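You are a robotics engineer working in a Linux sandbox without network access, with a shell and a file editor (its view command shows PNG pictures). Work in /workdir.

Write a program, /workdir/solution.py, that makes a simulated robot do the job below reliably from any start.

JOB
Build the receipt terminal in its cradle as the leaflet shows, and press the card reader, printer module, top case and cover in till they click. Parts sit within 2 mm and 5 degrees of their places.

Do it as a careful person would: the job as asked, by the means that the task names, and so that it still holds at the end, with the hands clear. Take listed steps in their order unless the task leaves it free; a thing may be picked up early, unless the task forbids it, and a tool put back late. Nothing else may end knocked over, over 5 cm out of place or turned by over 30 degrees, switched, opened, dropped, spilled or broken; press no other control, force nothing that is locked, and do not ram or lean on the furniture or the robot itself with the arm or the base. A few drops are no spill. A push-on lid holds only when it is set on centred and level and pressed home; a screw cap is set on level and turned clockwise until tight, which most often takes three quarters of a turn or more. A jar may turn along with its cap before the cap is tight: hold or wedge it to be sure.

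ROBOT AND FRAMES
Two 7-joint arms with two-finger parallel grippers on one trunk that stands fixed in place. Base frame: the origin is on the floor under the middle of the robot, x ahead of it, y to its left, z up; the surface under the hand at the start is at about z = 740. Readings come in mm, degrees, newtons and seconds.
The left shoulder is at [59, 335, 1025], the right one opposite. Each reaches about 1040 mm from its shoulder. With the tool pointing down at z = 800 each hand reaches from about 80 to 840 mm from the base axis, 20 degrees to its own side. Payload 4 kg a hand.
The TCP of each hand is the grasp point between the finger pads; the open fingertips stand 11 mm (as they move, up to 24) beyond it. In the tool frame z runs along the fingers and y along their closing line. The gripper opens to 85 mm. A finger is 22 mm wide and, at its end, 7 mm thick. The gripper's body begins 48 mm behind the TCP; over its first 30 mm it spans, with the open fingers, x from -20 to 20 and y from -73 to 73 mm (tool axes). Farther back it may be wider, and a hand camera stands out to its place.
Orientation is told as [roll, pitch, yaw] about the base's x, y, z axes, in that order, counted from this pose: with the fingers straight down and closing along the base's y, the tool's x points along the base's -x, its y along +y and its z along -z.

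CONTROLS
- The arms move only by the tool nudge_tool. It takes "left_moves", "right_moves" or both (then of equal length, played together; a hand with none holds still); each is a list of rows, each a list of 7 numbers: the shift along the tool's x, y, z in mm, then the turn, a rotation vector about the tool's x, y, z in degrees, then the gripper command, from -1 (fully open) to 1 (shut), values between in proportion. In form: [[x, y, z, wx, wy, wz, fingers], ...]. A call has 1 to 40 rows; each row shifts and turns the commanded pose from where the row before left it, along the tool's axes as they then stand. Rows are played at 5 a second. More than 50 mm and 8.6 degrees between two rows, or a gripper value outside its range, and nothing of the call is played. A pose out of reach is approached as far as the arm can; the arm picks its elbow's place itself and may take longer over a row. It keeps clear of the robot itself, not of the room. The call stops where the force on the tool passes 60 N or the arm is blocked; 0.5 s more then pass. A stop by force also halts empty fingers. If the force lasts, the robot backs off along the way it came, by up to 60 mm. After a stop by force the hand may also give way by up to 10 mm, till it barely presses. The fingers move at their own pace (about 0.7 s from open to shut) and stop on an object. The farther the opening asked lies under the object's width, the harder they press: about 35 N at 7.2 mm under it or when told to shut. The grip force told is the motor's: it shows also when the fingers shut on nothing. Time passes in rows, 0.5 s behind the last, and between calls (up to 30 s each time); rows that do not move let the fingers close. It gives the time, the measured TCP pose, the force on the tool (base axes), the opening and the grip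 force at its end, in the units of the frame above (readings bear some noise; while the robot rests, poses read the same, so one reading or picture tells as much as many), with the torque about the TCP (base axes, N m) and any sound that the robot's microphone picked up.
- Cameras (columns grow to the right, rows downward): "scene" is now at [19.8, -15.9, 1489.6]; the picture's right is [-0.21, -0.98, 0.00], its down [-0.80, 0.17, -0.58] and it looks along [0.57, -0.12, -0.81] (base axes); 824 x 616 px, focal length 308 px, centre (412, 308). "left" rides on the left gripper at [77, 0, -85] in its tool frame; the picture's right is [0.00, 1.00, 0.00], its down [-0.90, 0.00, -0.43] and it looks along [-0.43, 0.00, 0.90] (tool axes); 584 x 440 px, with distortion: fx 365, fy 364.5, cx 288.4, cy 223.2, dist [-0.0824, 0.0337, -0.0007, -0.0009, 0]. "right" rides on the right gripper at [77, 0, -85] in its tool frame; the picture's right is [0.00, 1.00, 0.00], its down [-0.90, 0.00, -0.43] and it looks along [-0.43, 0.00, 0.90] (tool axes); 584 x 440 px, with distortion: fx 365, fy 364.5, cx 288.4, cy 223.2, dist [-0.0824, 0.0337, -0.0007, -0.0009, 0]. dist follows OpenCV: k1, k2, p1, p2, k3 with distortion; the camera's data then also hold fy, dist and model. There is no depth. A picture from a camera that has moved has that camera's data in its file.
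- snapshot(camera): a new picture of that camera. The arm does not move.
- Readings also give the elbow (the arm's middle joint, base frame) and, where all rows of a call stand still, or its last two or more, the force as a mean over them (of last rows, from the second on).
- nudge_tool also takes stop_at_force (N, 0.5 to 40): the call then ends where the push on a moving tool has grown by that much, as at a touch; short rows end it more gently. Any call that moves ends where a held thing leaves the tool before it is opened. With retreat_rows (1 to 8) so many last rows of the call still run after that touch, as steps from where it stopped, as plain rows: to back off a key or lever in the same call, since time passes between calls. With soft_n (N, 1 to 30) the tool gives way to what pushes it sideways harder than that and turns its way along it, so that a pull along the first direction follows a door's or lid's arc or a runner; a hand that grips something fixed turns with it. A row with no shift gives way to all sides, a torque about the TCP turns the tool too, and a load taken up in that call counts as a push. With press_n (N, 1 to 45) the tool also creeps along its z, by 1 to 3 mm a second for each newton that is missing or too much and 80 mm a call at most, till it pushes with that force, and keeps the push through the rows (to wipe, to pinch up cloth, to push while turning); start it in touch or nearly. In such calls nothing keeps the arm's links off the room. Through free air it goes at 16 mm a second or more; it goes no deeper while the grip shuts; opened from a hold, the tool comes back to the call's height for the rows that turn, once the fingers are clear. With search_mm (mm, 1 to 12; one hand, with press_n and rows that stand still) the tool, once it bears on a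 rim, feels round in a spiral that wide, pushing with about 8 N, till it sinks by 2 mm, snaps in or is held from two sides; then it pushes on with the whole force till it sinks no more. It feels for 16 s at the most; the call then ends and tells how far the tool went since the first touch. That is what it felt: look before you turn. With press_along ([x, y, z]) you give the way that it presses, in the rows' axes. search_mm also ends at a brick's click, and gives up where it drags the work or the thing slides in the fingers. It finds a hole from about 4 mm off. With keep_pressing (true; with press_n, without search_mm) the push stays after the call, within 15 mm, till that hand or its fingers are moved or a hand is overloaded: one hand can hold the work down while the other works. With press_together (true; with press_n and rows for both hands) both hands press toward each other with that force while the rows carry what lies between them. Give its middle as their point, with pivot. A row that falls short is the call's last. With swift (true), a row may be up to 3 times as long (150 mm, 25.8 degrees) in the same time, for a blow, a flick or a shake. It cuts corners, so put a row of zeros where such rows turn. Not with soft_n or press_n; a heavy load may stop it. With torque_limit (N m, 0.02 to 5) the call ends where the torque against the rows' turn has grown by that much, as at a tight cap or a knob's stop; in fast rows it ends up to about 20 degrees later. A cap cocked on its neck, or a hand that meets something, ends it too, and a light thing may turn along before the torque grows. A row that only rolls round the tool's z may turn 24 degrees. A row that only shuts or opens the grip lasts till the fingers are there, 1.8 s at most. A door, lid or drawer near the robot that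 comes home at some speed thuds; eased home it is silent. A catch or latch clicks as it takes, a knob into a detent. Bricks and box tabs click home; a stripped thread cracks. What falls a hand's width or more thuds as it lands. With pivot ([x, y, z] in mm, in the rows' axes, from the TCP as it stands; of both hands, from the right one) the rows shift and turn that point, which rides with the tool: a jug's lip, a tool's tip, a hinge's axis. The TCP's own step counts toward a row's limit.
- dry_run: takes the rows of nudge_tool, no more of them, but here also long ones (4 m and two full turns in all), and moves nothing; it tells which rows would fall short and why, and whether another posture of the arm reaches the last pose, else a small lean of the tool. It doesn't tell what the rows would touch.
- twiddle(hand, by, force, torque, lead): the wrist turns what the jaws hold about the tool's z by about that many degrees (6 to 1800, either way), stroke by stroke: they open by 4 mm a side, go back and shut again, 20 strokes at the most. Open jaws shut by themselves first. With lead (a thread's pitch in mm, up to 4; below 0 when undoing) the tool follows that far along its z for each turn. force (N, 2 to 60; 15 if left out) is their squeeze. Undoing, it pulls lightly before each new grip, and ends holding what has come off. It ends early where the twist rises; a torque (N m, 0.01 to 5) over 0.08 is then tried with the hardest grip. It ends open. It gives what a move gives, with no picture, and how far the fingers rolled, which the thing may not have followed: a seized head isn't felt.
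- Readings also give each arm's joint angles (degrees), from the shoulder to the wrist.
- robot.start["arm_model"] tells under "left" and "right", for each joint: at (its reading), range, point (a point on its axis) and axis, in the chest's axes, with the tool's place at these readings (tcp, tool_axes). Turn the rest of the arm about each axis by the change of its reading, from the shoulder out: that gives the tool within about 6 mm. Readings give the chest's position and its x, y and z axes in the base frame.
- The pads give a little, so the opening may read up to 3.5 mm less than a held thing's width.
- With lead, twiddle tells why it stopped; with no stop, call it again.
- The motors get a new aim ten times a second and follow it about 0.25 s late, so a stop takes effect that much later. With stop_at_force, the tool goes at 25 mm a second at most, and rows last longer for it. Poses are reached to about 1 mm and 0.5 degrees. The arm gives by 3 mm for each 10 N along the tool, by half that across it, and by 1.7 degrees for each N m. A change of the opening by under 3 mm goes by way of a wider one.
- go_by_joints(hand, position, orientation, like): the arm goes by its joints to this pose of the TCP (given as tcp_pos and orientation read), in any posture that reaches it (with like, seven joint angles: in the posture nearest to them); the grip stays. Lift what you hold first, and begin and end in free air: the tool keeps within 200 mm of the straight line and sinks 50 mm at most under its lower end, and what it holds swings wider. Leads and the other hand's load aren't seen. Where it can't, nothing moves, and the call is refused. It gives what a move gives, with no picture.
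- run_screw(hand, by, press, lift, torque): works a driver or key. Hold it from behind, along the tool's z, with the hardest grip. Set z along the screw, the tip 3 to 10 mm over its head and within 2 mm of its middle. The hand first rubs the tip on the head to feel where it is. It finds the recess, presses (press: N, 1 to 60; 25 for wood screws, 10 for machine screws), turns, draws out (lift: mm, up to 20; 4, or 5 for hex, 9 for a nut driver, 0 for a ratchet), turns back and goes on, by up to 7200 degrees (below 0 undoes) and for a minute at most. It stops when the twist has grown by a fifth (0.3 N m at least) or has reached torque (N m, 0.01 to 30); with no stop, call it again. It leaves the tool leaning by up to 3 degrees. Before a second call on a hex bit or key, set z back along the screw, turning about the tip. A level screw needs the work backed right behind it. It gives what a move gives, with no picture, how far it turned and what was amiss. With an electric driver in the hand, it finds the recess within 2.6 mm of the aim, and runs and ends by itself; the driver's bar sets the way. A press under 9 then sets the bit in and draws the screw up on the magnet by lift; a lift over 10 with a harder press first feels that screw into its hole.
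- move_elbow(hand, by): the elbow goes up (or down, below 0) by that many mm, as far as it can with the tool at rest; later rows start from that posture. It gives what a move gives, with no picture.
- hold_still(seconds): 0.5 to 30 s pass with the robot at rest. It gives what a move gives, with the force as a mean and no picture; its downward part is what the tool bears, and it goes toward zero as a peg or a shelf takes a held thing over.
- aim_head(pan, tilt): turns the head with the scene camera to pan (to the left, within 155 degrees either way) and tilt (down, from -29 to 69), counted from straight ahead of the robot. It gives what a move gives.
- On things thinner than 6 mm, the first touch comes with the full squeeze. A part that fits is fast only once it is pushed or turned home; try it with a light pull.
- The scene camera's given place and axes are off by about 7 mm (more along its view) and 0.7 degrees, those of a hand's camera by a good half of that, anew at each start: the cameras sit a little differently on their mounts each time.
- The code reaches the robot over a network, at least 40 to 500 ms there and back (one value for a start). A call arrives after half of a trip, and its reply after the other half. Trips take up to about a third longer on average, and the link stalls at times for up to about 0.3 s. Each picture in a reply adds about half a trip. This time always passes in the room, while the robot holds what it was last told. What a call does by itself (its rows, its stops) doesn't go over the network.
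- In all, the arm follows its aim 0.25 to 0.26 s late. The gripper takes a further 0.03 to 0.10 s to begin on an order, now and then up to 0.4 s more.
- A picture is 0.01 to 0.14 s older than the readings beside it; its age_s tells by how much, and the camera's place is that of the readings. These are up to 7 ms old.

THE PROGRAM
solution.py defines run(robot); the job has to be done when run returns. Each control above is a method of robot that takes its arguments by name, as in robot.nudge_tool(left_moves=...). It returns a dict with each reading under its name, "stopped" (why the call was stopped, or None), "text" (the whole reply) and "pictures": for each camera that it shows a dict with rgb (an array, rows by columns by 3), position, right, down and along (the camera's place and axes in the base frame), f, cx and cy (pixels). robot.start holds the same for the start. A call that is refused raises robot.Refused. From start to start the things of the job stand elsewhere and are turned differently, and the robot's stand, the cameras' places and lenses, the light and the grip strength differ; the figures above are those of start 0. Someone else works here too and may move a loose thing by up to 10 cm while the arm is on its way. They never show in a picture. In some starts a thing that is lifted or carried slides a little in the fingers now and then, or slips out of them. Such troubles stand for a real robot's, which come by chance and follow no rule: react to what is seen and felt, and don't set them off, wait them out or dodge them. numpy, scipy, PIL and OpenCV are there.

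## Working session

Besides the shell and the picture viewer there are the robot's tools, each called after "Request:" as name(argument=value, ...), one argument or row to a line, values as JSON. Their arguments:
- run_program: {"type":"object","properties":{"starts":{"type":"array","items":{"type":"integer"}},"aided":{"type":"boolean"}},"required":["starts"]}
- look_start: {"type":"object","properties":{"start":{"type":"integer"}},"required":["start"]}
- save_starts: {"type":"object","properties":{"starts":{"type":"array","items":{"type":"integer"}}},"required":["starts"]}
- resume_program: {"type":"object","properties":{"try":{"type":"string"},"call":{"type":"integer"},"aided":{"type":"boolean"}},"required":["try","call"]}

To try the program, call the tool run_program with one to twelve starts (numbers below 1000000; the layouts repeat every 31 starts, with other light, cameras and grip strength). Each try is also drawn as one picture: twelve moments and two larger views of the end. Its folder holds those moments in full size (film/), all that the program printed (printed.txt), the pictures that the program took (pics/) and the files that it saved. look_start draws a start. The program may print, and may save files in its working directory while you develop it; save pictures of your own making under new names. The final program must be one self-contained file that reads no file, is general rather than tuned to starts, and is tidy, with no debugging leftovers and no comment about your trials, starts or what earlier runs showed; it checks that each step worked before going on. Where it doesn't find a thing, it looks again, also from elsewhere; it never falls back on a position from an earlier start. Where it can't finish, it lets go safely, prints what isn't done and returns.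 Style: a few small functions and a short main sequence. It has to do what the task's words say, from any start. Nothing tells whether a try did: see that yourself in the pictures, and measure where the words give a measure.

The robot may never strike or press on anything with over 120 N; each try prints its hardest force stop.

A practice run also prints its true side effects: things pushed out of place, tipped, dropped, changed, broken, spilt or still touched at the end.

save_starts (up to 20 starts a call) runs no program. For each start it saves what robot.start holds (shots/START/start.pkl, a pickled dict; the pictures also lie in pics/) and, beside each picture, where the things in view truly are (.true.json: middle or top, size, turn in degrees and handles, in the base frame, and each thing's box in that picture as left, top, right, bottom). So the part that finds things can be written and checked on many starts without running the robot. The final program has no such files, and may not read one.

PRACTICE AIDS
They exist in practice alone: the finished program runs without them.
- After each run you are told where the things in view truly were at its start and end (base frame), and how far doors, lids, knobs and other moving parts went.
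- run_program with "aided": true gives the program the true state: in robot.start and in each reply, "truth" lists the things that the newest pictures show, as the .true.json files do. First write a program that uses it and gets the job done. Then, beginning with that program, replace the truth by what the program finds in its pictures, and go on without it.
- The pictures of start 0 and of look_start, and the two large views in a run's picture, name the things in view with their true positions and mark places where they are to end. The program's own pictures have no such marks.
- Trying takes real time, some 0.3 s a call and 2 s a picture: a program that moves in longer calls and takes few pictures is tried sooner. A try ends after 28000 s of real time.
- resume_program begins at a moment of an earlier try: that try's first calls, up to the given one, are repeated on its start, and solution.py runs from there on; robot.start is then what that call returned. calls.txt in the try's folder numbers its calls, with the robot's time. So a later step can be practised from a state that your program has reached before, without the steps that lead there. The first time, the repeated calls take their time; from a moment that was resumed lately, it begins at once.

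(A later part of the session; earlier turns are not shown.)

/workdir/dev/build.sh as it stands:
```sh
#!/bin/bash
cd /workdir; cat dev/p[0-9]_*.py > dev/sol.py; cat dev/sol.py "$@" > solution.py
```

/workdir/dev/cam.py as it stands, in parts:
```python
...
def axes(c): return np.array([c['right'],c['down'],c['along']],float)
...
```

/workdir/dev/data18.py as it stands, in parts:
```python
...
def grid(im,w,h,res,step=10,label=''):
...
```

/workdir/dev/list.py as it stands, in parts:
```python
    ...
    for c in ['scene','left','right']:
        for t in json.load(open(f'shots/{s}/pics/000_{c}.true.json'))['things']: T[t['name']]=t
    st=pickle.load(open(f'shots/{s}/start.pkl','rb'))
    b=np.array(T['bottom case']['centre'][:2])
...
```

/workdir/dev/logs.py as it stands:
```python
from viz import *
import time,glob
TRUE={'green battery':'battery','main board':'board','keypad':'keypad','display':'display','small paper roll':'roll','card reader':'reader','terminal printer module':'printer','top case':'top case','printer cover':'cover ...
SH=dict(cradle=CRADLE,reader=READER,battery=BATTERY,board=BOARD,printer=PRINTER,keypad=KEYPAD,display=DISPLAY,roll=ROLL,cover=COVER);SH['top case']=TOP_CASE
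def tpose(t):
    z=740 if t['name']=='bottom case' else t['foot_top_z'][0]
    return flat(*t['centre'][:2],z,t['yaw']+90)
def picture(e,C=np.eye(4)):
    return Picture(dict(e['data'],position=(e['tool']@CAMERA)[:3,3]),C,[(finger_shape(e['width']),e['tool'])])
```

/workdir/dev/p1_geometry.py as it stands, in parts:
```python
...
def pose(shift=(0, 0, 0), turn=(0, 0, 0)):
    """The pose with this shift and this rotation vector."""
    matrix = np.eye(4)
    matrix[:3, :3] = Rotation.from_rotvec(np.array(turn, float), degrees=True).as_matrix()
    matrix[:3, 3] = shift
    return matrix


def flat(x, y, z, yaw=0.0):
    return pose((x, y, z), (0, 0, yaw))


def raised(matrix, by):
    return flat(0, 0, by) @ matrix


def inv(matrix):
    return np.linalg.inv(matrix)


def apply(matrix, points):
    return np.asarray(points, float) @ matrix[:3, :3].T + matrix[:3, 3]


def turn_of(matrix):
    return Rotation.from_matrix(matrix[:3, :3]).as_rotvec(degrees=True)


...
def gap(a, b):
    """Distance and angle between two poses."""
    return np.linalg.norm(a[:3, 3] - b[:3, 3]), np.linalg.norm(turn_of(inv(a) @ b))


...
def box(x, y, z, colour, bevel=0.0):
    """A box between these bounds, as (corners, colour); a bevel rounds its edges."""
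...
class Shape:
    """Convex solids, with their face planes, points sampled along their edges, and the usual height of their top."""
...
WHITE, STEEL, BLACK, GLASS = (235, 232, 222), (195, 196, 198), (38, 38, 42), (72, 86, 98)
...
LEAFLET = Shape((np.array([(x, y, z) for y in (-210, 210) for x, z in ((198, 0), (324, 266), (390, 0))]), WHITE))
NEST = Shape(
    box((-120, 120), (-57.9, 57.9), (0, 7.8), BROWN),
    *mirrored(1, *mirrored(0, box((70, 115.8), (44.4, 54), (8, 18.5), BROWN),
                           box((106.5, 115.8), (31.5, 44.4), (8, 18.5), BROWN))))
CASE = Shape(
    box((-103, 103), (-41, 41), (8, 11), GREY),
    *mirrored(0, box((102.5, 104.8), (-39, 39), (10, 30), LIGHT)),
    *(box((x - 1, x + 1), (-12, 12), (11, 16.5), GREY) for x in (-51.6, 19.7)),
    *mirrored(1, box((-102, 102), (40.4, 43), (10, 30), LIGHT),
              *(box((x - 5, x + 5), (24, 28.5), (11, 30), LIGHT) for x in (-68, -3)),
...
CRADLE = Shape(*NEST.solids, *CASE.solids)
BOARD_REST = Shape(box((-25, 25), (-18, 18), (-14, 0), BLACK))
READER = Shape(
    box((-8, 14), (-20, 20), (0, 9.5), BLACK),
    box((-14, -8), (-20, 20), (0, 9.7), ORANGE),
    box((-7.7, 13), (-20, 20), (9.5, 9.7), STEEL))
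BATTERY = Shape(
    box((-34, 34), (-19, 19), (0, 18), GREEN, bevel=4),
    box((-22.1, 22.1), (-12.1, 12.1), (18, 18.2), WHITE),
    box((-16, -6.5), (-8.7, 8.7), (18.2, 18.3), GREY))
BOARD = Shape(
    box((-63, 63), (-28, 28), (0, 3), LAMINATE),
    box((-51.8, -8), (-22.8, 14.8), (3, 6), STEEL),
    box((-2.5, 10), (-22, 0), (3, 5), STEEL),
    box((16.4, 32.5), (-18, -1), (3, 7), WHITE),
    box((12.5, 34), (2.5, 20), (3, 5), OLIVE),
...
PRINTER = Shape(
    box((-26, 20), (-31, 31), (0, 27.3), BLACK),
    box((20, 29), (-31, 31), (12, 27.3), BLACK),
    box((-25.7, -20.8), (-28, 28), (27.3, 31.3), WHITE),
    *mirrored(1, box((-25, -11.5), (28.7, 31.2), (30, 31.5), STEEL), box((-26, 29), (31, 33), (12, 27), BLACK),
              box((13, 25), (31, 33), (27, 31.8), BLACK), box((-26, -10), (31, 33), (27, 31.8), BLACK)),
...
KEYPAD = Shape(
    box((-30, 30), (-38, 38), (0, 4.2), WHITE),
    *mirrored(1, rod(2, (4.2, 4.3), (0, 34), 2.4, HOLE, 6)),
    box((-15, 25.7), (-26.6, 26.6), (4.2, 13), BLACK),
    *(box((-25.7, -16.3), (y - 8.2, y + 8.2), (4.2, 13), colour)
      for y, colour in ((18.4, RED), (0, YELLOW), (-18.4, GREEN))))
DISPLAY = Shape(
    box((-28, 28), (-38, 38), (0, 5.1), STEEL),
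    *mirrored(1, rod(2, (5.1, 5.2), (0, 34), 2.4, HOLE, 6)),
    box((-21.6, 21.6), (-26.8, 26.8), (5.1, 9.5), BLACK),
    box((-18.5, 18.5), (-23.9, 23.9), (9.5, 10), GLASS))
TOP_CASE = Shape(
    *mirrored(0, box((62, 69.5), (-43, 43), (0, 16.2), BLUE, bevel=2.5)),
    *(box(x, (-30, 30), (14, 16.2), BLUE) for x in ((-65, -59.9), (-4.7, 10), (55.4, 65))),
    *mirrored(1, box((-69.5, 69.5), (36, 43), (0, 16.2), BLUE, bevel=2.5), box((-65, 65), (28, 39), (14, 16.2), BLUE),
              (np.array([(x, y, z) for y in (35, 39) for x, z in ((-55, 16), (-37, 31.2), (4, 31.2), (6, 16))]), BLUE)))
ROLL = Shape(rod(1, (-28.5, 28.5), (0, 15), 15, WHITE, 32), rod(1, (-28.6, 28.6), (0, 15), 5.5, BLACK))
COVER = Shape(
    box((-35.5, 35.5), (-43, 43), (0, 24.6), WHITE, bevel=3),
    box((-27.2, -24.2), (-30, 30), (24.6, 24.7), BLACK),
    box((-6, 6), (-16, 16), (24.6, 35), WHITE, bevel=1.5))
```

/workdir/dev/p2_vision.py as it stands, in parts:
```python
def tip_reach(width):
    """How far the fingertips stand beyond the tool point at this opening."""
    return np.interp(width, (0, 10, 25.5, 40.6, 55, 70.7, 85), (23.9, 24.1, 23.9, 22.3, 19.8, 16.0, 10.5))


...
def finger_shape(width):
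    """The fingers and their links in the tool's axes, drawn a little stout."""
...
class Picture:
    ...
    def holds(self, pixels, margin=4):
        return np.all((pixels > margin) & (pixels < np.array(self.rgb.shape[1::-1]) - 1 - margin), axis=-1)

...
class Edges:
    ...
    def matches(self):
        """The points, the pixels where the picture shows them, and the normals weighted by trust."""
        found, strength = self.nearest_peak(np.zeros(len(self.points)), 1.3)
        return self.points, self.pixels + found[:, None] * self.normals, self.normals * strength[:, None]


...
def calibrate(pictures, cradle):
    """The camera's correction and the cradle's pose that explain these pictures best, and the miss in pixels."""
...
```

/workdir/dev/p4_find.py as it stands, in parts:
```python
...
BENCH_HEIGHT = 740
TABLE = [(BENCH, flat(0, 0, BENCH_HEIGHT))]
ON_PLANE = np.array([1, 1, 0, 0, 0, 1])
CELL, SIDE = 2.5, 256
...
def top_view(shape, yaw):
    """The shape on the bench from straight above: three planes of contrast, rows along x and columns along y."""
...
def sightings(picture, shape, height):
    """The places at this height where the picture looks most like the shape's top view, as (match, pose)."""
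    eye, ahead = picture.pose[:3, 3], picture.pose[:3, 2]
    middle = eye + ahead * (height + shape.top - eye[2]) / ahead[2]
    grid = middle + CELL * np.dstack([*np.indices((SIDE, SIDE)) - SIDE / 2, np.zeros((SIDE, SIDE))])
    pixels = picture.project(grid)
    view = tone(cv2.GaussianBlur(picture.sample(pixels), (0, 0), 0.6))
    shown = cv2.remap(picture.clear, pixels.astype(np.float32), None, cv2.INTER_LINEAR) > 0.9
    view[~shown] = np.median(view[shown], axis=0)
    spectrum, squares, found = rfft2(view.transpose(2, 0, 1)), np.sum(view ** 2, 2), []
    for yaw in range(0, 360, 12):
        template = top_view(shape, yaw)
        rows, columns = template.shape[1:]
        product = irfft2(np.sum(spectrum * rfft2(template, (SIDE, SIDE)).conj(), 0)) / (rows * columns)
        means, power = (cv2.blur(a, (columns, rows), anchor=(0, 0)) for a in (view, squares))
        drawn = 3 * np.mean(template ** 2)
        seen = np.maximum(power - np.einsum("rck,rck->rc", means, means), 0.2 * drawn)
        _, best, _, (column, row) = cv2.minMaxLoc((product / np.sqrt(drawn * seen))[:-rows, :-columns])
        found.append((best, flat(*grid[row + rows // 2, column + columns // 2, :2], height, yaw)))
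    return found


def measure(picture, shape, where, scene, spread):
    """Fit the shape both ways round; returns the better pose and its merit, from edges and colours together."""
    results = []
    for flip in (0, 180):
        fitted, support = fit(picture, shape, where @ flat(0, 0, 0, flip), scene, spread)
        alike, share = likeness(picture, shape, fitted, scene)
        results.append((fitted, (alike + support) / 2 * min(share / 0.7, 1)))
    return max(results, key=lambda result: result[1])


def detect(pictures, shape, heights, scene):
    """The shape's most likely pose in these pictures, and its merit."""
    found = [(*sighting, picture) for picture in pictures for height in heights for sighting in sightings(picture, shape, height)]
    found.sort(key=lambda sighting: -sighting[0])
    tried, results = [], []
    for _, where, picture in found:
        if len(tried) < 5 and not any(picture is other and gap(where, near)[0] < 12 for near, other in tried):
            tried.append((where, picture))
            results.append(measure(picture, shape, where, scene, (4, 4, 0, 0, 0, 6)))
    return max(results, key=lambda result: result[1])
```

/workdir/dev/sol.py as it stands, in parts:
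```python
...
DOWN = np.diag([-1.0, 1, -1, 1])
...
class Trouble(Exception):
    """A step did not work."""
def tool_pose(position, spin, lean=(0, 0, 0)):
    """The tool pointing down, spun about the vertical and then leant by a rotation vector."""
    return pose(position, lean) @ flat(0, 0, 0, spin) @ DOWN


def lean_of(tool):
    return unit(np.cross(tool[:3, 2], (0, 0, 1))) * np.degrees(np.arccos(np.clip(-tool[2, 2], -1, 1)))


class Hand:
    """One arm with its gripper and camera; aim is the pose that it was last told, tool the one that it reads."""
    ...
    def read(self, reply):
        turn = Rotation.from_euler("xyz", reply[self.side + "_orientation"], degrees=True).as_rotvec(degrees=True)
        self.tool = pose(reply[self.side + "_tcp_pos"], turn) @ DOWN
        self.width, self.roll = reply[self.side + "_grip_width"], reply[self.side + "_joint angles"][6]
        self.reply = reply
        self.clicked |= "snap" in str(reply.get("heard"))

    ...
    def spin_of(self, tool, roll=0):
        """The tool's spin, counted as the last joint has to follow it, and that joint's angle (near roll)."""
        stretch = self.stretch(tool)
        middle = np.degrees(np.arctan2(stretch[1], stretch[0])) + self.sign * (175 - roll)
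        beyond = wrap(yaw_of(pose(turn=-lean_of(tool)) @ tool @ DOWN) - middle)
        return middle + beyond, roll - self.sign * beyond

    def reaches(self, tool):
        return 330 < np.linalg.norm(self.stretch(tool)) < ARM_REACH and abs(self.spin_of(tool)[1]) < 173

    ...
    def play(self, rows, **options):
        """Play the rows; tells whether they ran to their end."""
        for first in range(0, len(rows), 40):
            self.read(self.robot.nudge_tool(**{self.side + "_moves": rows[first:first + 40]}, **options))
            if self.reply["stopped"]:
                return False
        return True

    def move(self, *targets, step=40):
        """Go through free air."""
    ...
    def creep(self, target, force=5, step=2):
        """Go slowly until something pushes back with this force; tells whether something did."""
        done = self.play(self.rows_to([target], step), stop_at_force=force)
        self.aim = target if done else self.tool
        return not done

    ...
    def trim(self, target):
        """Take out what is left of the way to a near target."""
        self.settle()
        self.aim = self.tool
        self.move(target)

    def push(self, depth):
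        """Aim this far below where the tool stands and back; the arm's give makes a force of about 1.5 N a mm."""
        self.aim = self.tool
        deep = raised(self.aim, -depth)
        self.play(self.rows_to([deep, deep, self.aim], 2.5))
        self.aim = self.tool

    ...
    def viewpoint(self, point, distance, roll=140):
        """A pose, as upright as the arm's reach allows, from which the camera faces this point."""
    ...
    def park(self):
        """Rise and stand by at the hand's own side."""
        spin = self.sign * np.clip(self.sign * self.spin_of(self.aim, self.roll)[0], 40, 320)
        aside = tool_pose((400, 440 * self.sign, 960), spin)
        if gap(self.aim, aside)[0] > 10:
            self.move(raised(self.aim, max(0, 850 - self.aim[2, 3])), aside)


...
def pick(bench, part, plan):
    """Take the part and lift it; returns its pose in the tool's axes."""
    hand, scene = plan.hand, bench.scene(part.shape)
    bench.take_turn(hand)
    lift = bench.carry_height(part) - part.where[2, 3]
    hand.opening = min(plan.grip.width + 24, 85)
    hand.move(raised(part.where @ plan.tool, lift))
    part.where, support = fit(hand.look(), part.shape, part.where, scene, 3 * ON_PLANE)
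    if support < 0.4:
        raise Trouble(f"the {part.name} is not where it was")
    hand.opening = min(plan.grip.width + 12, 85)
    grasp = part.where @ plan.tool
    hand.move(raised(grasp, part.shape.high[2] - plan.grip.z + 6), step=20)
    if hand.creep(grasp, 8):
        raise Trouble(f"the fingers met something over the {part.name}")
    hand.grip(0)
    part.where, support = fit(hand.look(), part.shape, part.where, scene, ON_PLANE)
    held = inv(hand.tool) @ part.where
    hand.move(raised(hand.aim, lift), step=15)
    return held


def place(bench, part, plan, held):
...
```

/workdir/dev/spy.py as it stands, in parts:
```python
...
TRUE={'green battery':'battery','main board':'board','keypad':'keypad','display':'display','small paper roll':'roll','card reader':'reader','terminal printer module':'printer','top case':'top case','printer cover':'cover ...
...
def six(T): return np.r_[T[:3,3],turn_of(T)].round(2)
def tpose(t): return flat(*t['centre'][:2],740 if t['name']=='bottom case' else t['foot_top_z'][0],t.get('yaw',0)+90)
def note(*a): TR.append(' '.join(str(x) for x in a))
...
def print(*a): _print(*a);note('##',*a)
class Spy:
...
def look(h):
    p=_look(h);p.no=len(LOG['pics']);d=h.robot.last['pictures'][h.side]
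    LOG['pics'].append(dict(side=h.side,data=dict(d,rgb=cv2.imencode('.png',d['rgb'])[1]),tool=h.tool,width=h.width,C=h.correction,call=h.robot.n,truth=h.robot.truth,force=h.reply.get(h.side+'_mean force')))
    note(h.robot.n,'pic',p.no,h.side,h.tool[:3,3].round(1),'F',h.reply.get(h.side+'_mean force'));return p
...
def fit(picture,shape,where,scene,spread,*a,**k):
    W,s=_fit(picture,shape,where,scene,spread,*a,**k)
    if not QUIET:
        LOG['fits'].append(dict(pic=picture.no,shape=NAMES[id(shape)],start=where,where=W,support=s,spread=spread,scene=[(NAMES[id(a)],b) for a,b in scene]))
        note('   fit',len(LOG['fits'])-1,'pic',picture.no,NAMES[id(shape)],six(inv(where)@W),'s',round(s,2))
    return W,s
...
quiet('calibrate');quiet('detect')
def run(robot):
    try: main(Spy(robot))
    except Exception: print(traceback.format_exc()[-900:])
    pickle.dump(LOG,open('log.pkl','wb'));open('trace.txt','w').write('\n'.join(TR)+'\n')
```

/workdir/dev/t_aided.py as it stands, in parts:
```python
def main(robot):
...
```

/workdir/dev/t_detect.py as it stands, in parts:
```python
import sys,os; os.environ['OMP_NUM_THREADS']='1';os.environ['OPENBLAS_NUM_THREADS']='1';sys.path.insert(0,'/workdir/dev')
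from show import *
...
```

View /workdir/v/a.png

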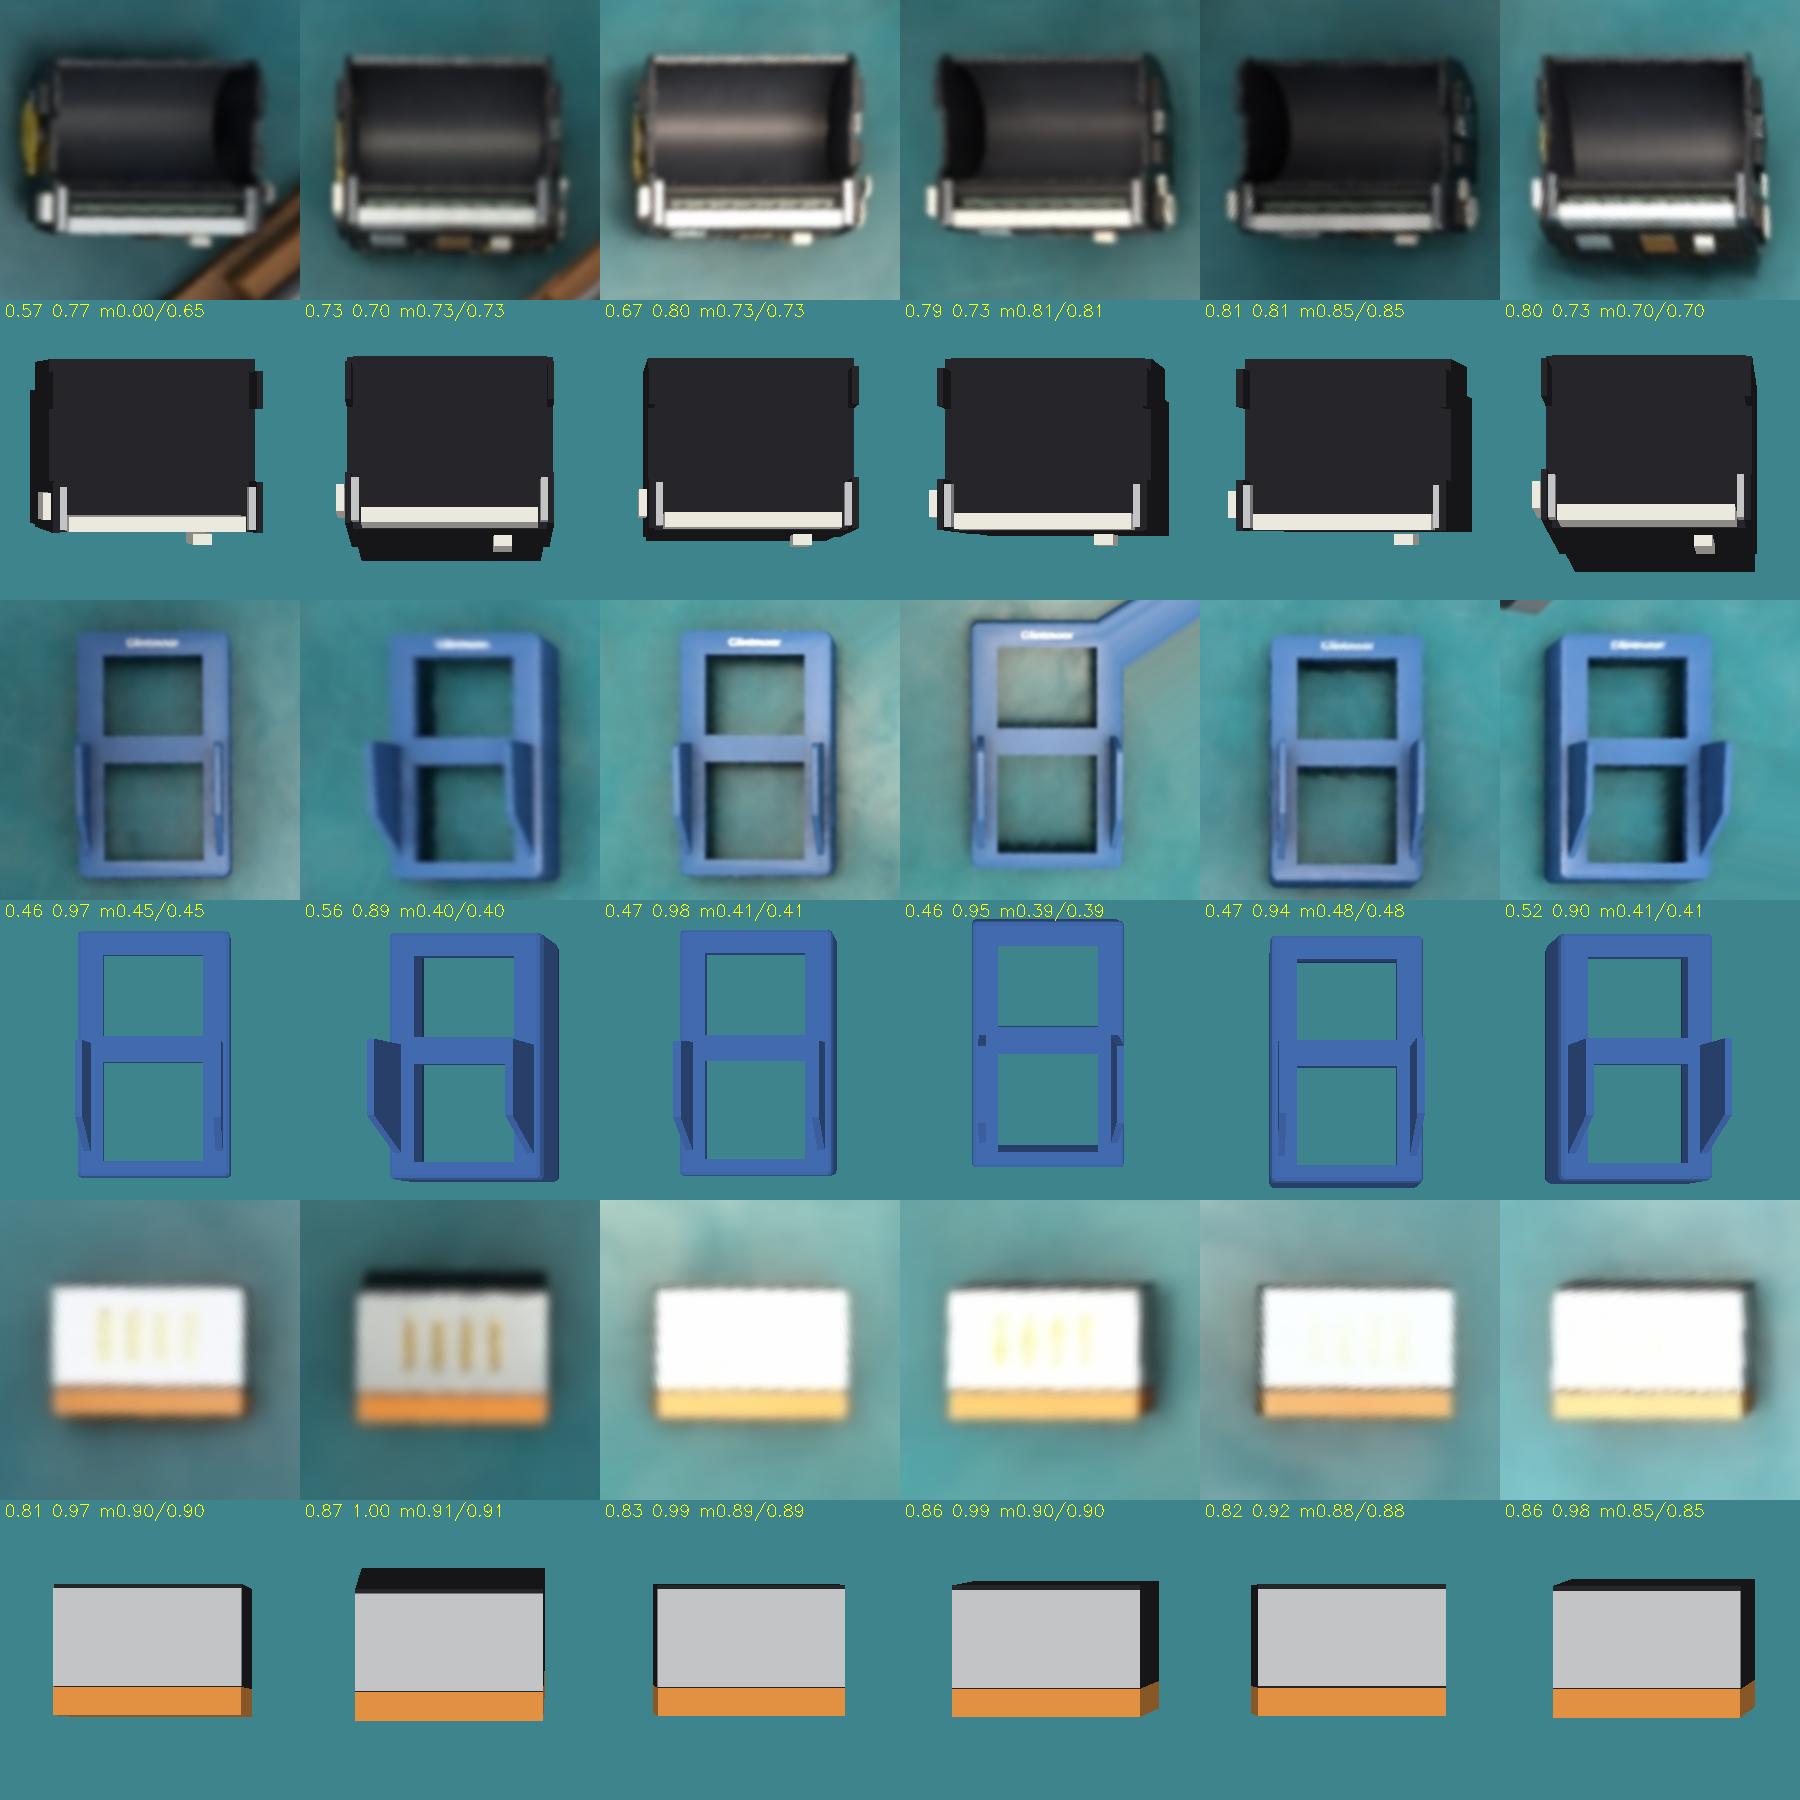

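```bash
cd /workdir; python - <<'E'
p='dev/p4_find.py';s=open(p).read()
a=s.index("    spectrum, squares, found");b=s.index("def measure(")
s=s[:a]+'''    spectrum, squares, matches = rfft2(view.transpose(2, 0, 1)), np.sum(view ** 2, 2), []
    for yaw in range(0, 360, 12):
        template = top_view(shape, yaw)
        size = np.array(template.shape[1:])
        product = irfft2(np.sum(spectrum * rfft2(template, (SIDE, SIDE)).conj(), 0)) / size.prod()
        means, power = (cv2.blur(a, size[::-1].tolist()) for a in (view, squares))
        drawn = 3 * np.mean(template ** 2)
        seen = np.maximum(power - np.einsum("rck,rck->rc", means, means), 0.2 * drawn)
        matches.append(np.roll(product, size // 2, (0, 1)) / np.sqrt(drawn * seen))
    best, yaws = np.max(matches, 0), 12 * np.argmax(matches, 0)
    peaks = zip(*np.nonzero((best == cv2.dilate(best, np.ones((15, 15)))) & (best > 0.2)))
    return [(best[peak], flat(*grid[peak][:2], height, yaws[peak])) for peak in peaks]


'''+s[b:]
a=s.index("def detect(")
s=s[:a]+'''def detect(pictures, shape, heights, scene, allowed=lambda where: True):
    """The shape's most likely pose in these pictures, among those allowed, and its merit."""
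    found = [(match, where, picture) for picture in pictures for height in heights
             for match, where in sightings(picture, shape, height) if allowed(where)]
    found.sort(key=lambda sighting: -sighting[0])
    results = [measure(picture, shape, where, scene, (4, 4, 0, 0, 0, 6)) for _, where, picture in found[:7]]
    return max(results, key=lambda result: result[1], default=(None, 0.0))
'''
open(p,'w').write(s)
E
cat > dev/p5_work.py <<'E'


# ---------------------------------------------------------------- the parts

@dataclass(frozen=True)
class Grip:
    """A hold on a part: where the fingertips are, which way they close (0 along y, 90 along x), how wide it is,
    how far the hand may lean, and whether the case has room for the fingers."""
    x: float
    z: float
    direction: float
    width: float
    lean: int = 24
    fits_case: bool = True

    def tool(self, flip, lean):
        """The tool's pose in the part's axes; it leans about the closing line."""
        tips = flat(self.x, 0, self.z + 11 * abs(np.sin(np.radians(lean))), self.direction + flip)
        return tips @ pose(turn=(0, lean, 0)) @ DOWN @ flat(0, 0, -tip_reach(self.width - 1))


@dataclass(eq=False)
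class Part:
    """A part of the terminal and how it goes in."""
    name: str
    shape: Shape
    seat: tuple                  # its x and z in the case
    entry: float                 # the height over the seat at which it meets its neighbours
    grips: list
    press: tuple = None          # for a part that clicks, the x and z at which a fingertip can press it
    turns: tuple = (0,)          # the ways round that it may sit
    slant: float = 0             # how far behind the seat it has to come in
    landing: np.ndarray = field(default_factory=pose)    # where it is let go, seen from the seat
    rest: float = 0              # how high over the bench it is laid out
    where: np.ndarray = None
    seated: bool = False


def parts_list():
    """The parts in the leaflet's order."""
    nose_up = pose((13.6, 0, 0), (0, 12, 0)) @ flat(-14, 0, 0)
    return [
        Part("card reader", READER, (-77.8, 11), 8, [Grip(0, 3.5, 90, 28, 9), Grip(0, 1, 0, 40, 21, False)],
             press=(0, 9.7), landing=nose_up),
        Part("battery", BATTERY, (-16, 11), 7, [Grip(-7, 7.5, 0, 38, 21), Grip(0, 3, 90, 68, 30, False),
                                                Grip(0, 3, 0, 38, 30, False)]),
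        Part("main board", BOARD, (-36, 30), 6, [Grip(0, -4, 0, 56), Grip(0, 0.4, 0, 56, 6)], rest=14),
        Part("printer module", PRINTER, (69.5, 11), 24, [Grip(1.5, 23, 0, 71), Grip(1.5, 15, 90, 57, 30, False),
                                                         Grip(1.5, 15, 0, 71, 30, False)], press=(-16, 31.4)),
        Part("keypad", KEYPAD, (-68, 35.5), 8, [Grip(0, 5.5, 90, 51.4, 12), Grip(0, 5, 0, 53.2, 18, False)]),
        Part("display", DISPLAY, (-3, 35.5), 8, [Grip(0, 0.4, 0, 76, 6), Grip(0, 0.4, 90, 56, 9, False)], turns=(0, 180)),
        Part("top case", TOP_CASE, (-35.5, 30), 18, [Grip(-7, 18, 0, 78, 18), Grip(0, 3, 0, 86, 24, False)][:1],
             press=(6.5, 16.2)),
        Part("paper roll", ROLL, (78, 15), 26, [Grip(0, 15, 0, 57), Grip(0, 4, 90, 30, 30, False), Grip(0, 4, 0, 57, 30, False)],
             turns=(0, 180), landing=flat(0, 0, 7)),
        Part("cover", COVER, (69.5, 30), 24, [Grip(0, 26, 0, 32), Grip(0, 26, 90, 12), Grip(0, 8, 90, 71, 30, False)],
             press=(0, 35), slant=1.8)]


class Bench:
    """What is known of the things on the bench; the case lies in the cradle with a little play."""

    def __init__(self, robot):
        self.hands, self.parts = [Hand(robot, "left"), Hand(robot, "right")], parts_list()
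        self.cradle, self.case, self.fixtures = None, None, []

    def scene(self, without=None):
        things = [*TABLE, (NEST, self.cradle), (CASE, self.case), *self.fixtures]
        things += [(part.shape, part.where) for part in self.parts]
        return [(shape, where) for shape, where in things if shape is not without and where is not None]

    def seats(self, part):
        return [self.case @ flat(part.seat[0], 0, part.seat[1], turn) for turn in part.turns]

    def carry_height(self, part):
        return max(apply(where, shape.corners)[:, 2].max() for shape, where in self.scene(part.shape)) + 12

    def nearest_hand(self, point):
        return min(self.hands, key=lambda hand: np.linalg.norm(point - hand.shoulder))

    def travel(self, hand, target):
        """Take the hand across the bench, with the other one out of the way and keeping off the leaflet."""
        self.hands[hand is self.hands[0]].park()
        limit = 700 if self.cradle is None else self.cradle[0, 3] + 130
        hand.move(*(flat(limit - tool[0, 3], 0, 0) @ tool for tool in (hand.aim, target)
                    if tool[0, 3] > limit and gap(hand.aim, target)[1] > 20), target)

    def view(self, hand, point, distance=220, roll=140):
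        self.travel(hand, hand.viewpoint(point, distance, roll))
        return hand.look()


# ---------------------------------------------------------------- surveying

def survey(bench):
    """Pictures of the whole bench from both hands."""
    pictures = []
    for hand in bench.hands:
        hand.opening = 85
        for x, y in ((420, 340), (650, 330), (650, 110), (420, 110)):
            bench.travel(hand, tool_pose((x, y * hand.sign, 1005), 15 * hand.sign * (y > 200)))
            pictures.append((hand, hand.look()))
    return pictures


def calibrate_hand(bench, hand):
    """Look at the cradle from all round, to learn where it is and how the camera sits on the hand."""
    views = ((150, 260, -60), (100, 190, 60), (40, 260, 60), (-20, 190, -60), (-80, 260, -60), (-140, 190, 60))
    for _ in range(3):
        pictures = [bench.view(hand, apply(bench.cradle, (x, 0, 20)), distance, roll) for roll, distance, x in views]
        hand.correction, bench.cradle, miss = calibrate(pictures, bench.cradle)
        note("calibrated", hand.side, six(hand.correction), six(bench.cradle), round(miss, 2))
        if miss < 0.5:
            return
    raise Trouble(f"the {hand.side} camera's pictures of the cradle do not agree")


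def spot_part(bench, part, pictures):
    """Pick the part out in the pictures, among the things round the cradle that are not yet accounted for."""
    others = [other.where for other in bench.parts if other is not part and other.where is not None and not other.seated]

    def allowed(where):
        return abs(where[1, 3] - bench.cradle[1, 3]) < 500 and all(gap(where, other)[0] > 28 for other in others)

    heights = {BENCH_HEIGHT, BENCH_HEIGHT + part.rest}
    where, merit = detect(pictures, part.shape, heights, bench.scene(part.shape), allowed)
    note("spotted", part.name, where is not None and six(where), round(merit, 2))
    part.where = where if merit > 0.5 else None


def spot_parts(bench, views):
    pictures = [picture for _, picture in views]
    for hand, picture in views:
        picture.pose = picture.reported @ hand.correction
    loose = [part for part in bench.parts if not part.seated]
    for part in loose:
        part.where = None
    for part in sorted(loose, key=lambda part: part.shape is PRINTER):
        spot_part(bench, part, pictures)


def get_bearings(bench):
    """Find the cradle, calibrate both cameras on it and find the parts."""
    for _ in range(2):
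        views = survey(bench)
        where, merit = detect([picture for _, picture in views], CRADLE, [BENCH_HEIGHT], TABLE)
        if merit > 0.5:
            break
    else:
        raise Trouble("the cradle is not to be seen")
    bench.cradle = where
    for hand in bench.hands[::-1]:
        calibrate_hand(bench, hand)
    bench.case = bench.cradle
    spot_parts(bench, views)
    bench.fixtures = [(BOARD_REST, part.where) for part in bench.parts if part.rest and part.where is not None]


def look_closely(bench, part):
    """Measure the part near where it was last seen; tells whether it is there."""
    if part.where is None:
        return False
    point = apply(part.where, part.shape.middle)
    picture = bench.view(bench.nearest_hand(point), point, 200)
    where, merit = measure(picture, part.shape, part.where, bench.scene(part.shape), (4, 4, 0, 0, 0, 4))
    note("close", part.name, six(where), round(merit, 2))
    if merit > 0.55:
        part.where = where
    return merit > 0.55


def locate(bench, part):
    for _ in range(2):
        if look_closely(bench, part):
            return
        spot_parts(bench, survey(bench))
    if not look_closely(bench, part):
        raise Trouble(f"the {part.name} is not to be seen")


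# ---------------------------------------------------------------- planning

HAND_BODY = Shape(box((-20, 20), (-73, 73), (-78, -48), BLACK), box((-40, 100), (-40, 40), (-200, -70), BLACK))


@dataclass
class Plan:
    """One hand takes a part with this grip (tool is its pose in the part's axes) and brings it to the goal."""
    cost: float
    hand: Hand
    grip: Grip
    tool: np.ndarray
    goal: np.ndarray
    seats: bool


def clearance(tool, opening, things):
    """How far the hand stays from these things."""
    fingers = finger_shape(opening)
    points = apply(tool, np.vstack([fingers.corners, fingers.points[::3], HAND_BODY.points[::4]]))
    return min((shape.clearance(apply(inv(where), points)) for shape, where in things
                if np.linalg.norm(apply(where, shape.middle) - tool[:3, 3]) < 110 + np.linalg.norm(shape.high - shape.middle)),
               default=np.inf)


def awkwardness(hand, grip, tool, lift, things):
    """The cost of holding a part with the tool at this pose, among these things; inf where the hand cannot."""
    above = raised(tool, lift)
    if not (hand.reaches(tool) and hand.reaches(above)):
        return np.inf
    if apply(tool, finger_shape(grip.width).corners)[:, 2].min() < BENCH_HEIGHT - 3:
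        return np.inf
    room = clearance(tool, min(grip.width + 10, 85), things)
    stretch, roll = np.linalg.norm(hand.stretch(above)), abs(hand.spin_of(tool)[1])
    across = -hand.sign * tool[1, 3]
    return 4 * max(4 - room, 0) ** 2 + max(stretch - 690, 0) / 3 + max(roll - 155, 0) / 2 + max(across - 120, 0) / 4


def best_plan(bench, part, start, goals, seats):
    """The best way to take the part in one grip from start to one of the goals, given as (pose, cost)."""
    best, height = Plan(np.inf, None, None, None, None, seats), bench.carry_height(part)
    leaflet = [(LEAFLET, bench.cradle)]
    things = leaflet + bench.scene(part.shape)[1:]
    for hand, (rank, grip), flip in itertools.product(bench.hands, enumerate(part.grips), (0, 180)):
        for lean in sorted(range(-grip.lean, grip.lean + 1, 3), key=abs) if grip.fits_case or not seats else ():
            tool, cost = grip.tool(flip, lean), 5 * rank + 20 * abs(lean) / grip.lean
            if cost < best.cost:
                cost += awkwardness(hand, grip, start @ tool, height - start[2, 3], things)
            for goal, extra in goals:
                if cost + extra < best.cost:
                    end = goal @ part.landing if seats else goal
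                    total = cost + extra + awkwardness(hand, grip, end @ tool, height - end[2, 3], leaflet if seats else things)
                    best = min(best, Plan(total, hand, grip, tool, goal, seats), key=lambda plan: plan.cost)
    return best


def free_places(bench, part):
    """The part at every heading on the roomiest spot in front of the cradle."""
    things = bench.scene(part.shape)[1:]

    def merit(point):
        room = min(np.linalg.norm(apply(where, shape.points)[:, :2] - point[:2], axis=1).min() for shape, where in things)
        return min(room - np.linalg.norm(part.shape.high[:2]), 45) - abs(point[1]) / 10 + point[0] / 50

    spots = [apply(bench.cradle, (x, y, 0)) for x in range(-250, -160, 20) for y in range(-300, 301, 20)]
    spot = max(spots, key=merit)
    return [flat(*spot, yaw) for yaw in range(0, 360, 30)]


def choose_plan(bench, part):
    """Straight into the case if that goes well; else first to a spot from which it does."""
    seats = [(seat, 0) for seat in bench.seats(part)]
    direct = best_plan(bench, part, part.where, seats, True)
    plan = direct
    if direct.cost > 25:
        places = [(place, 10 + best_plan(bench, part, place, seats, True).cost) for place in free_places(bench, part)]
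        plan = min(direct, best_plan(bench, part, part.where, places, False), key=lambda plan: plan.cost)
    if plan.cost == np.inf:
        raise Trouble(f"the {part.name} is out of reach")
    return plan
E
cat > dev/p6_handle.py <<'E'


# ---------------------------------------------------------------- handling

class Load:
    """A part in a hand; held is its pose in the tool's axes."""

    def __init__(self, bench, part, plan):
        self.bench, self.part, self.hand, self.grip = bench, part, plan.hand, plan.grip
        picture, scene = self.hand.look(), bench.scene(part.shape)
        self.check_width()
        part.where, _ = fit(picture, part.shape, part.where, scene, ON_PLANE)
        self.held = inv(self.hand.tool) @ part.where
        self.bias = inv(fit(picture, part.shape, part.where, scene, (1, 1, 1, 1, 1, 1))[0]) @ part.where

    def check_width(self):
        if abs(self.hand.width - self.grip.width + 1) > 5:
            raise Trouble(f"the {self.part.name} is not in the fingers")

    def where(self):
        return self.hand.tool @ self.held

    def tool_for(self, where):
        return where @ inv(self.held)

    def recheck(self):
        """Look how the part lies in the fingers now."""
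        picture, shape, scene = self.hand.look(), self.part.shape, self.bench.scene(self.part.shape)
        self.check_width()
        where = self.where()
        seen, support = max((fit(picture, shape, where, scene, spread) for spread in ((1,) * 6, (4, 4, 4, 6, 6, 2))),
                            key=lambda result: result[1] - 0.01 * gap(result[0], where)[0])
        shift, turn = gap(seen @ self.bias, where)
        note("in hand", six(inv(where) @ seen @ self.bias), round(support, 2))
        if support < 0.35:
            raise Trouble(f"the {self.part.name} cannot be made out in the fingers")
        if shift > 1 or turn > 1.5:
            where = seen @ self.bias
        self.held = inv(self.hand.tool) @ fit(picture, shape, where, scene, 0.7 * ON_PLANE)[0]

    def carry(self, goal, stop):
        """Lift the part over the other things and bring it to this height over the goal."""
        height = self.bench.carry_height(self.part)
        self.hand.move(raised(self.hand.aim, max(height - self.where()[2, 3], 0)), step=15)
        self.check_width()
        self.bench.travel(self.hand, self.tool_for(raised(goal, max(height - goal[2, 3], stop))))
        self.check_width()
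        self.hand.creep(self.tool_for(raised(goal, stop)), step=4)

    def release(self):
        self.part.where = self.where()
        self.hand.grip(self.hand.width + 6)
        self.hand.move(raised(self.hand.aim, 45), step=8)


def pick(bench, part, plan):
    hand, scene = plan.hand, bench.scene(part.shape)
    hand.opening = min(plan.grip.width + 24, 85)
    bench.travel(hand, raised(part.where @ plan.tool, bench.carry_height(part) - part.where[2, 3]))
    where, support = fit(hand.look(), part.shape, part.where, scene, 3 * ON_PLANE)
    if support < 0.4:
        raise Trouble(f"the {part.name} is not where it was")
    part.where, grasp = where, where @ plan.tool
    hand.opening = min(plan.grip.width + 10, 85)
    hand.move(raised(grasp, part.shape.high[2] - plan.grip.z + 6), step=20)
    hand.creep(grasp, 8)
    if gap(hand.tool, grasp)[0] > 2.5:
        raise Trouble(f"the fingers met something over the {part.name}")
    hand.trim(grasp)
    hand.grip(0)
    return Load(bench, part, plan)


def put_down(load, place):
    load.carry(place, 12)
    load.recheck()
    load.hand.move(load.tool_for(raised(place, 8)), step=5)
    load.hand.creep(load.tool_for(raised(place, -4)), force=2, step=1)
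    load.release()


def lower_in(load, seat):
    """Lower the part to its landing; where it catches, try again a little to one side."""
    hand, part = load.hand, load.part
    load.carry(seat @ part.landing, part.entry + 6)
    rings = [(r * np.cos(a), r * np.sin(a)) for r in (1, 2) for a in np.radians((0, 180, 90, 270)) + np.pi / 4 * (r - 1)]
    for x, y in [(0, 0), *rings]:
        load.recheck()
        landing = flat(x, y, 0) @ seat @ part.landing
        hand.move(load.tool_for(flat(part.slant, 0, part.entry + 2) @ landing), step=5)
        hand.creep(load.tool_for(raised(landing, 1 if part.press and part.shape is not READER else -2)), force=4, step=1)
        short = load.where()[2, 3] - landing[2, 3]
        note("lowered", part.name, (x, y), six(inv(seat @ part.landing) @ load.where()), hand.clicked)
        load.check_width()
        if short < (2.5 if part.press and part.shape is not READER else 1.5) or hand.clicked:
            return
        hand.move(load.tool_for(flat(part.slant, 0, part.entry + 6) @ landing), step=5)
    raise Trouble(f"the {part.name} catches on its way in")


def press_home(hand, part, seat, tool):
    """Press on the part with the shut fingertips until it clicks."""
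    touch = seat @ flat(part.press[0], 0, part.press[1]) @ tool @ flat(0, 0, -tip_reach(0))
    hand.grip(0)
    hand.move(raised(touch, 20), step=10)
    hand.creep(raised(touch, -3), force=3, step=1.5)
    note("fingertips", six(inv(touch) @ hand.tool), hand.clicked)
    for depth in (5, 14):
        if not hand.clicked:
            hand.push(depth)
            note("fingertips pushed", six(inv(touch) @ hand.tool), hand.clicked)
    hand.move(raised(hand.aim, 45), step=10)


def seat_part(load, plan):
    hand, part = load.hand, load.part
    hand.clicked = False
    lower_in(load, plan.goal)
    for depth in (6, 14) if part.press and part.shape is not READER else ():
        if not hand.clicked:
            hand.push(depth)
            note("pushed", six(inv(plan.goal) @ load.where()), hand.clicked)
    load.release()
    if part.press and not hand.clicked:
        press_home(hand, part, plan.goal, pose(turn=turn_of(plan.tool)))


def inspect(bench, hand, part):
    """Measure the case anew, and tell whether the part sits in its place."""
    hand.opening = 85
    for roll in (140, -40):
        seat = min(bench.seats(part), key=lambda seat: gap(seat, part.where)[1])
        picture, part.where = bench.view(hand, apply(seat, (0, 0, part.shape.top)), 230, roll), seat
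        fit(picture, NEST, bench.cradle, bench.scene(NEST), 0.7 * ON_PLANE)
        case, support = fit(picture, CASE, bench.case, bench.scene(CASE), 0.6 * ON_PLANE)
        if support > 0.4 and gap(case, bench.cradle)[0] < 2.5:
            seat, bench.case = case @ inv(bench.case) @ seat, case
        part.where, support = fit(picture, part.shape, seat, bench.scene(part.shape), 1.5 * ON_PLANE)
        shift, turn = gap(part.where, seat)
        note("inspect", part.name, six(inv(seat) @ part.where), round(support, 2), "case", six(inv(bench.cradle) @ bench.case))
        if support > 0.4 and shift < 2 and turn < 4:
            return True
    return False


def let_go(bench, hand, load):
    """Leave the hand empty and clear of the things, setting down what it still holds."""
    if load and hand.opening == 0 and hand.width > 5:
        places = free_places(bench, load.part)
        put_down(load, min(places, key=lambda place: awkwardness(hand, load.grip, load.tool_for(place), 60, []) + gap(place, load.where())[1] / 50))
    else:
        hand.move(raised(hand.aim, max(850 - hand.aim[2, 3], 0)), step=10)
    hand.grip(85)


def install(bench, part):
    """Get the part into its place, starting afresh after each thing that goes wrong."""
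    for _ in range(6):
        locate(bench, part)
        plan, load = choose_plan(bench, part), None
        note("## plan", part.name, plan.hand.side, round(plan.cost), plan.grip, lean_of(plan.tool).round(), "seat" if plan.seats else six(plan.goal))
        try:
            load = pick(bench, part, plan)
            if not plan.seats:
                put_down(load, plan.goal)
                continue
            seat_part(load, plan)
            part.seated = inspect(bench, plan.hand, part) and (plan.hand.clicked or not part.press)
            if part.seated:
                return
            raise Trouble(f"the {part.name} does not sit in its place")
        except Trouble as trouble:
            print(f"Starting again: {trouble}.")
            let_go(bench, plan.hand, load)
    raise Trouble(f"the {part.name} did not go in")


def run(robot):
    bench = Bench(robot)
    try:
        get_bearings(bench)
        for part in bench.parts:
            install(bench, part)
        print("The terminal is built.")
    except (Trouble, robot.Refused) as trouble:
        print(f"Stopped: {trouble}. Not done: {', '.join(part.name for part in bench.parts if not part.seated)}.")
    for hand in bench.hands:
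        hand.park()
E
python - <<'E'
p='/workdir/dev/spy.py';s=open(p).read()
s=s.replace("def run(robot):\n    try: main(Spy(robot))","main=run\ndef run(robot):\n    try: main(Spy(robot))")
open(p,'w').write(s)
E
cat > /tmp/f.py <<'E'
import sys,os; os.environ['OMP_NUM_THREADS']='1';os.environ['OPENBLAS_NUM_THREADS']='1';sys.path.insert(0,'dev')
from logs import *
import json
from multiprocessing import Pool
def one(s):
    T={}
    for c in ['scene','left','right']:
        for t in json.load(open(f'shots/{s}/pics/000_{c}.true.json'))['things']:
            if t['name'] in TRUE: T[TRUE[t['name']]]=t
    class R: start=pickle.load(open(f'shots/{s}/start.pkl','rb'))
    b=Bench(R);b.case=b.cradle=tpose(T['cradle']);N={id(v):k for k,v in SH.items()}
    for p in b.parts: p.where=tpose(T[N[id(p.shape)]])
    b.fixtures=[(BOARD_REST,b.parts[2].where)]
    out=[];t=time.time()
    for p in b.parts:
        o=''
        for k in range(3):
            try: P=choose_plan(b,p)
            except Trouble: o+='--';break
            o+=f"{P.hand.side[0]}{P.cost:.0f}g{p.grips.index(P.grip)}/{np.linalg.norm(lean_of(P.tool)):.0f}"+('' if P.seats else '>')
            p.where=P.goal
            if P.seats: break
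        if '>' in o or '-' in o or P.cost>16: out.append(N[id(p.shape)][:4]+':'+o)
        p.where=b.seats(p)[0]
    return f'{s:2} {b.cradle[:2,3]} {time.time()-t:.0f}s '+' '.join(out)
for r in Pool(2).imap(one,range(31)): print(r)
E
bash dev/build.sh dev/spy.py; python /tmp/f.py
```

```text
 0 [ 595. -140.] 1s roll:l25g0/21
 1 [645. -90.] 1s read:r41g1/21>r0g0/0 prin:l19g0/21
 2 [645.  60.] 1s prin:l26g1/9>l5g0/6
 3 [595. -90.] 0s 
 4 [645.  10.] 2s prin:l20g0/15 disp:l15g1/0>l0g0/0 cove:r32g0/12>l10g0/12
 5 [595. -90.] 1s roll:l45g2/30>r0g0/0
 6 [695.  60.] 2s disp:r12g0/0>l2g0/0 top :r25g0/12>l0g0/0 cove:r44g0/24>l13g0/15
 7 [595.  10.] 0s 
 8 [595. -90.] 0s 
 9 [595. -90.] 0s 
10 [ 645. -140.] 2s prin:r23g0/24 roll:l15g0/3>r2g0/3
11 [595.  60.] 0s 
12 [595. -90.] 0s 
13 [645. -40.] 3s prin:l28g1/6>r8g0/9 roll:l39g1/24>r8g0/9
14 [645.  10.] 2s roll:l30g1/6>l10g0/12
15 [595.  10.] 0s 
16 [595. -40.] 1s prin:l21g0/12>r0g0/0
17 [595. -90.] 1s prin:r25g0/18>r0g0/0
18 [595. -40.] 0s 
19 [645. -90.] 0s prin:l19g0/21 roll:l20g0/24
20 [695.  10.] 0s prin:l17g0/18 disp:r18g0/3 roll:l18g0/21 cove:r18g0/21
21 [645. -40.] 1s prin:l35g1/12>r12g0/9
22 [645. -90.] 0s prin:l19g0/21 roll:l20g0/24
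23 [595. -90.] 1s prin:l12g0/0>r0g0/0
24 [645. -40.] 1s batt:r20g1/6>l0g0/0 disp:r15g1/0>r0g0/0 cove:r24g1/9
25 [595. -40.] 1s batt:l19g1/6>l0g0/0
26 [645.  60.] 1s prin:l27g1/9>l5g0/6
27 [595. -40.] 1s prin:l22g0/3>r0g0/0
28 [695. -40.] 2s prin:l48g0/24>r15g0/15
29 [695. -40.] 0s prin:l21g0/24
30 [595. -90.] 0s 
```

```bash
cd /workdir; sed -i 's/\[Grip(0, 15, 0, 57), /[Grip(0, 20, 0, 57), /; s/landing=flat(0, 0, 7))/landing=flat(0, 0, 7.5))/; s/, Grip(0, 3, 0, 86, 24, False)\]\[:1\],/],/' dev/p5_work.py; bash dev/build.sh dev/spy.py
```

```text
(no output)
```

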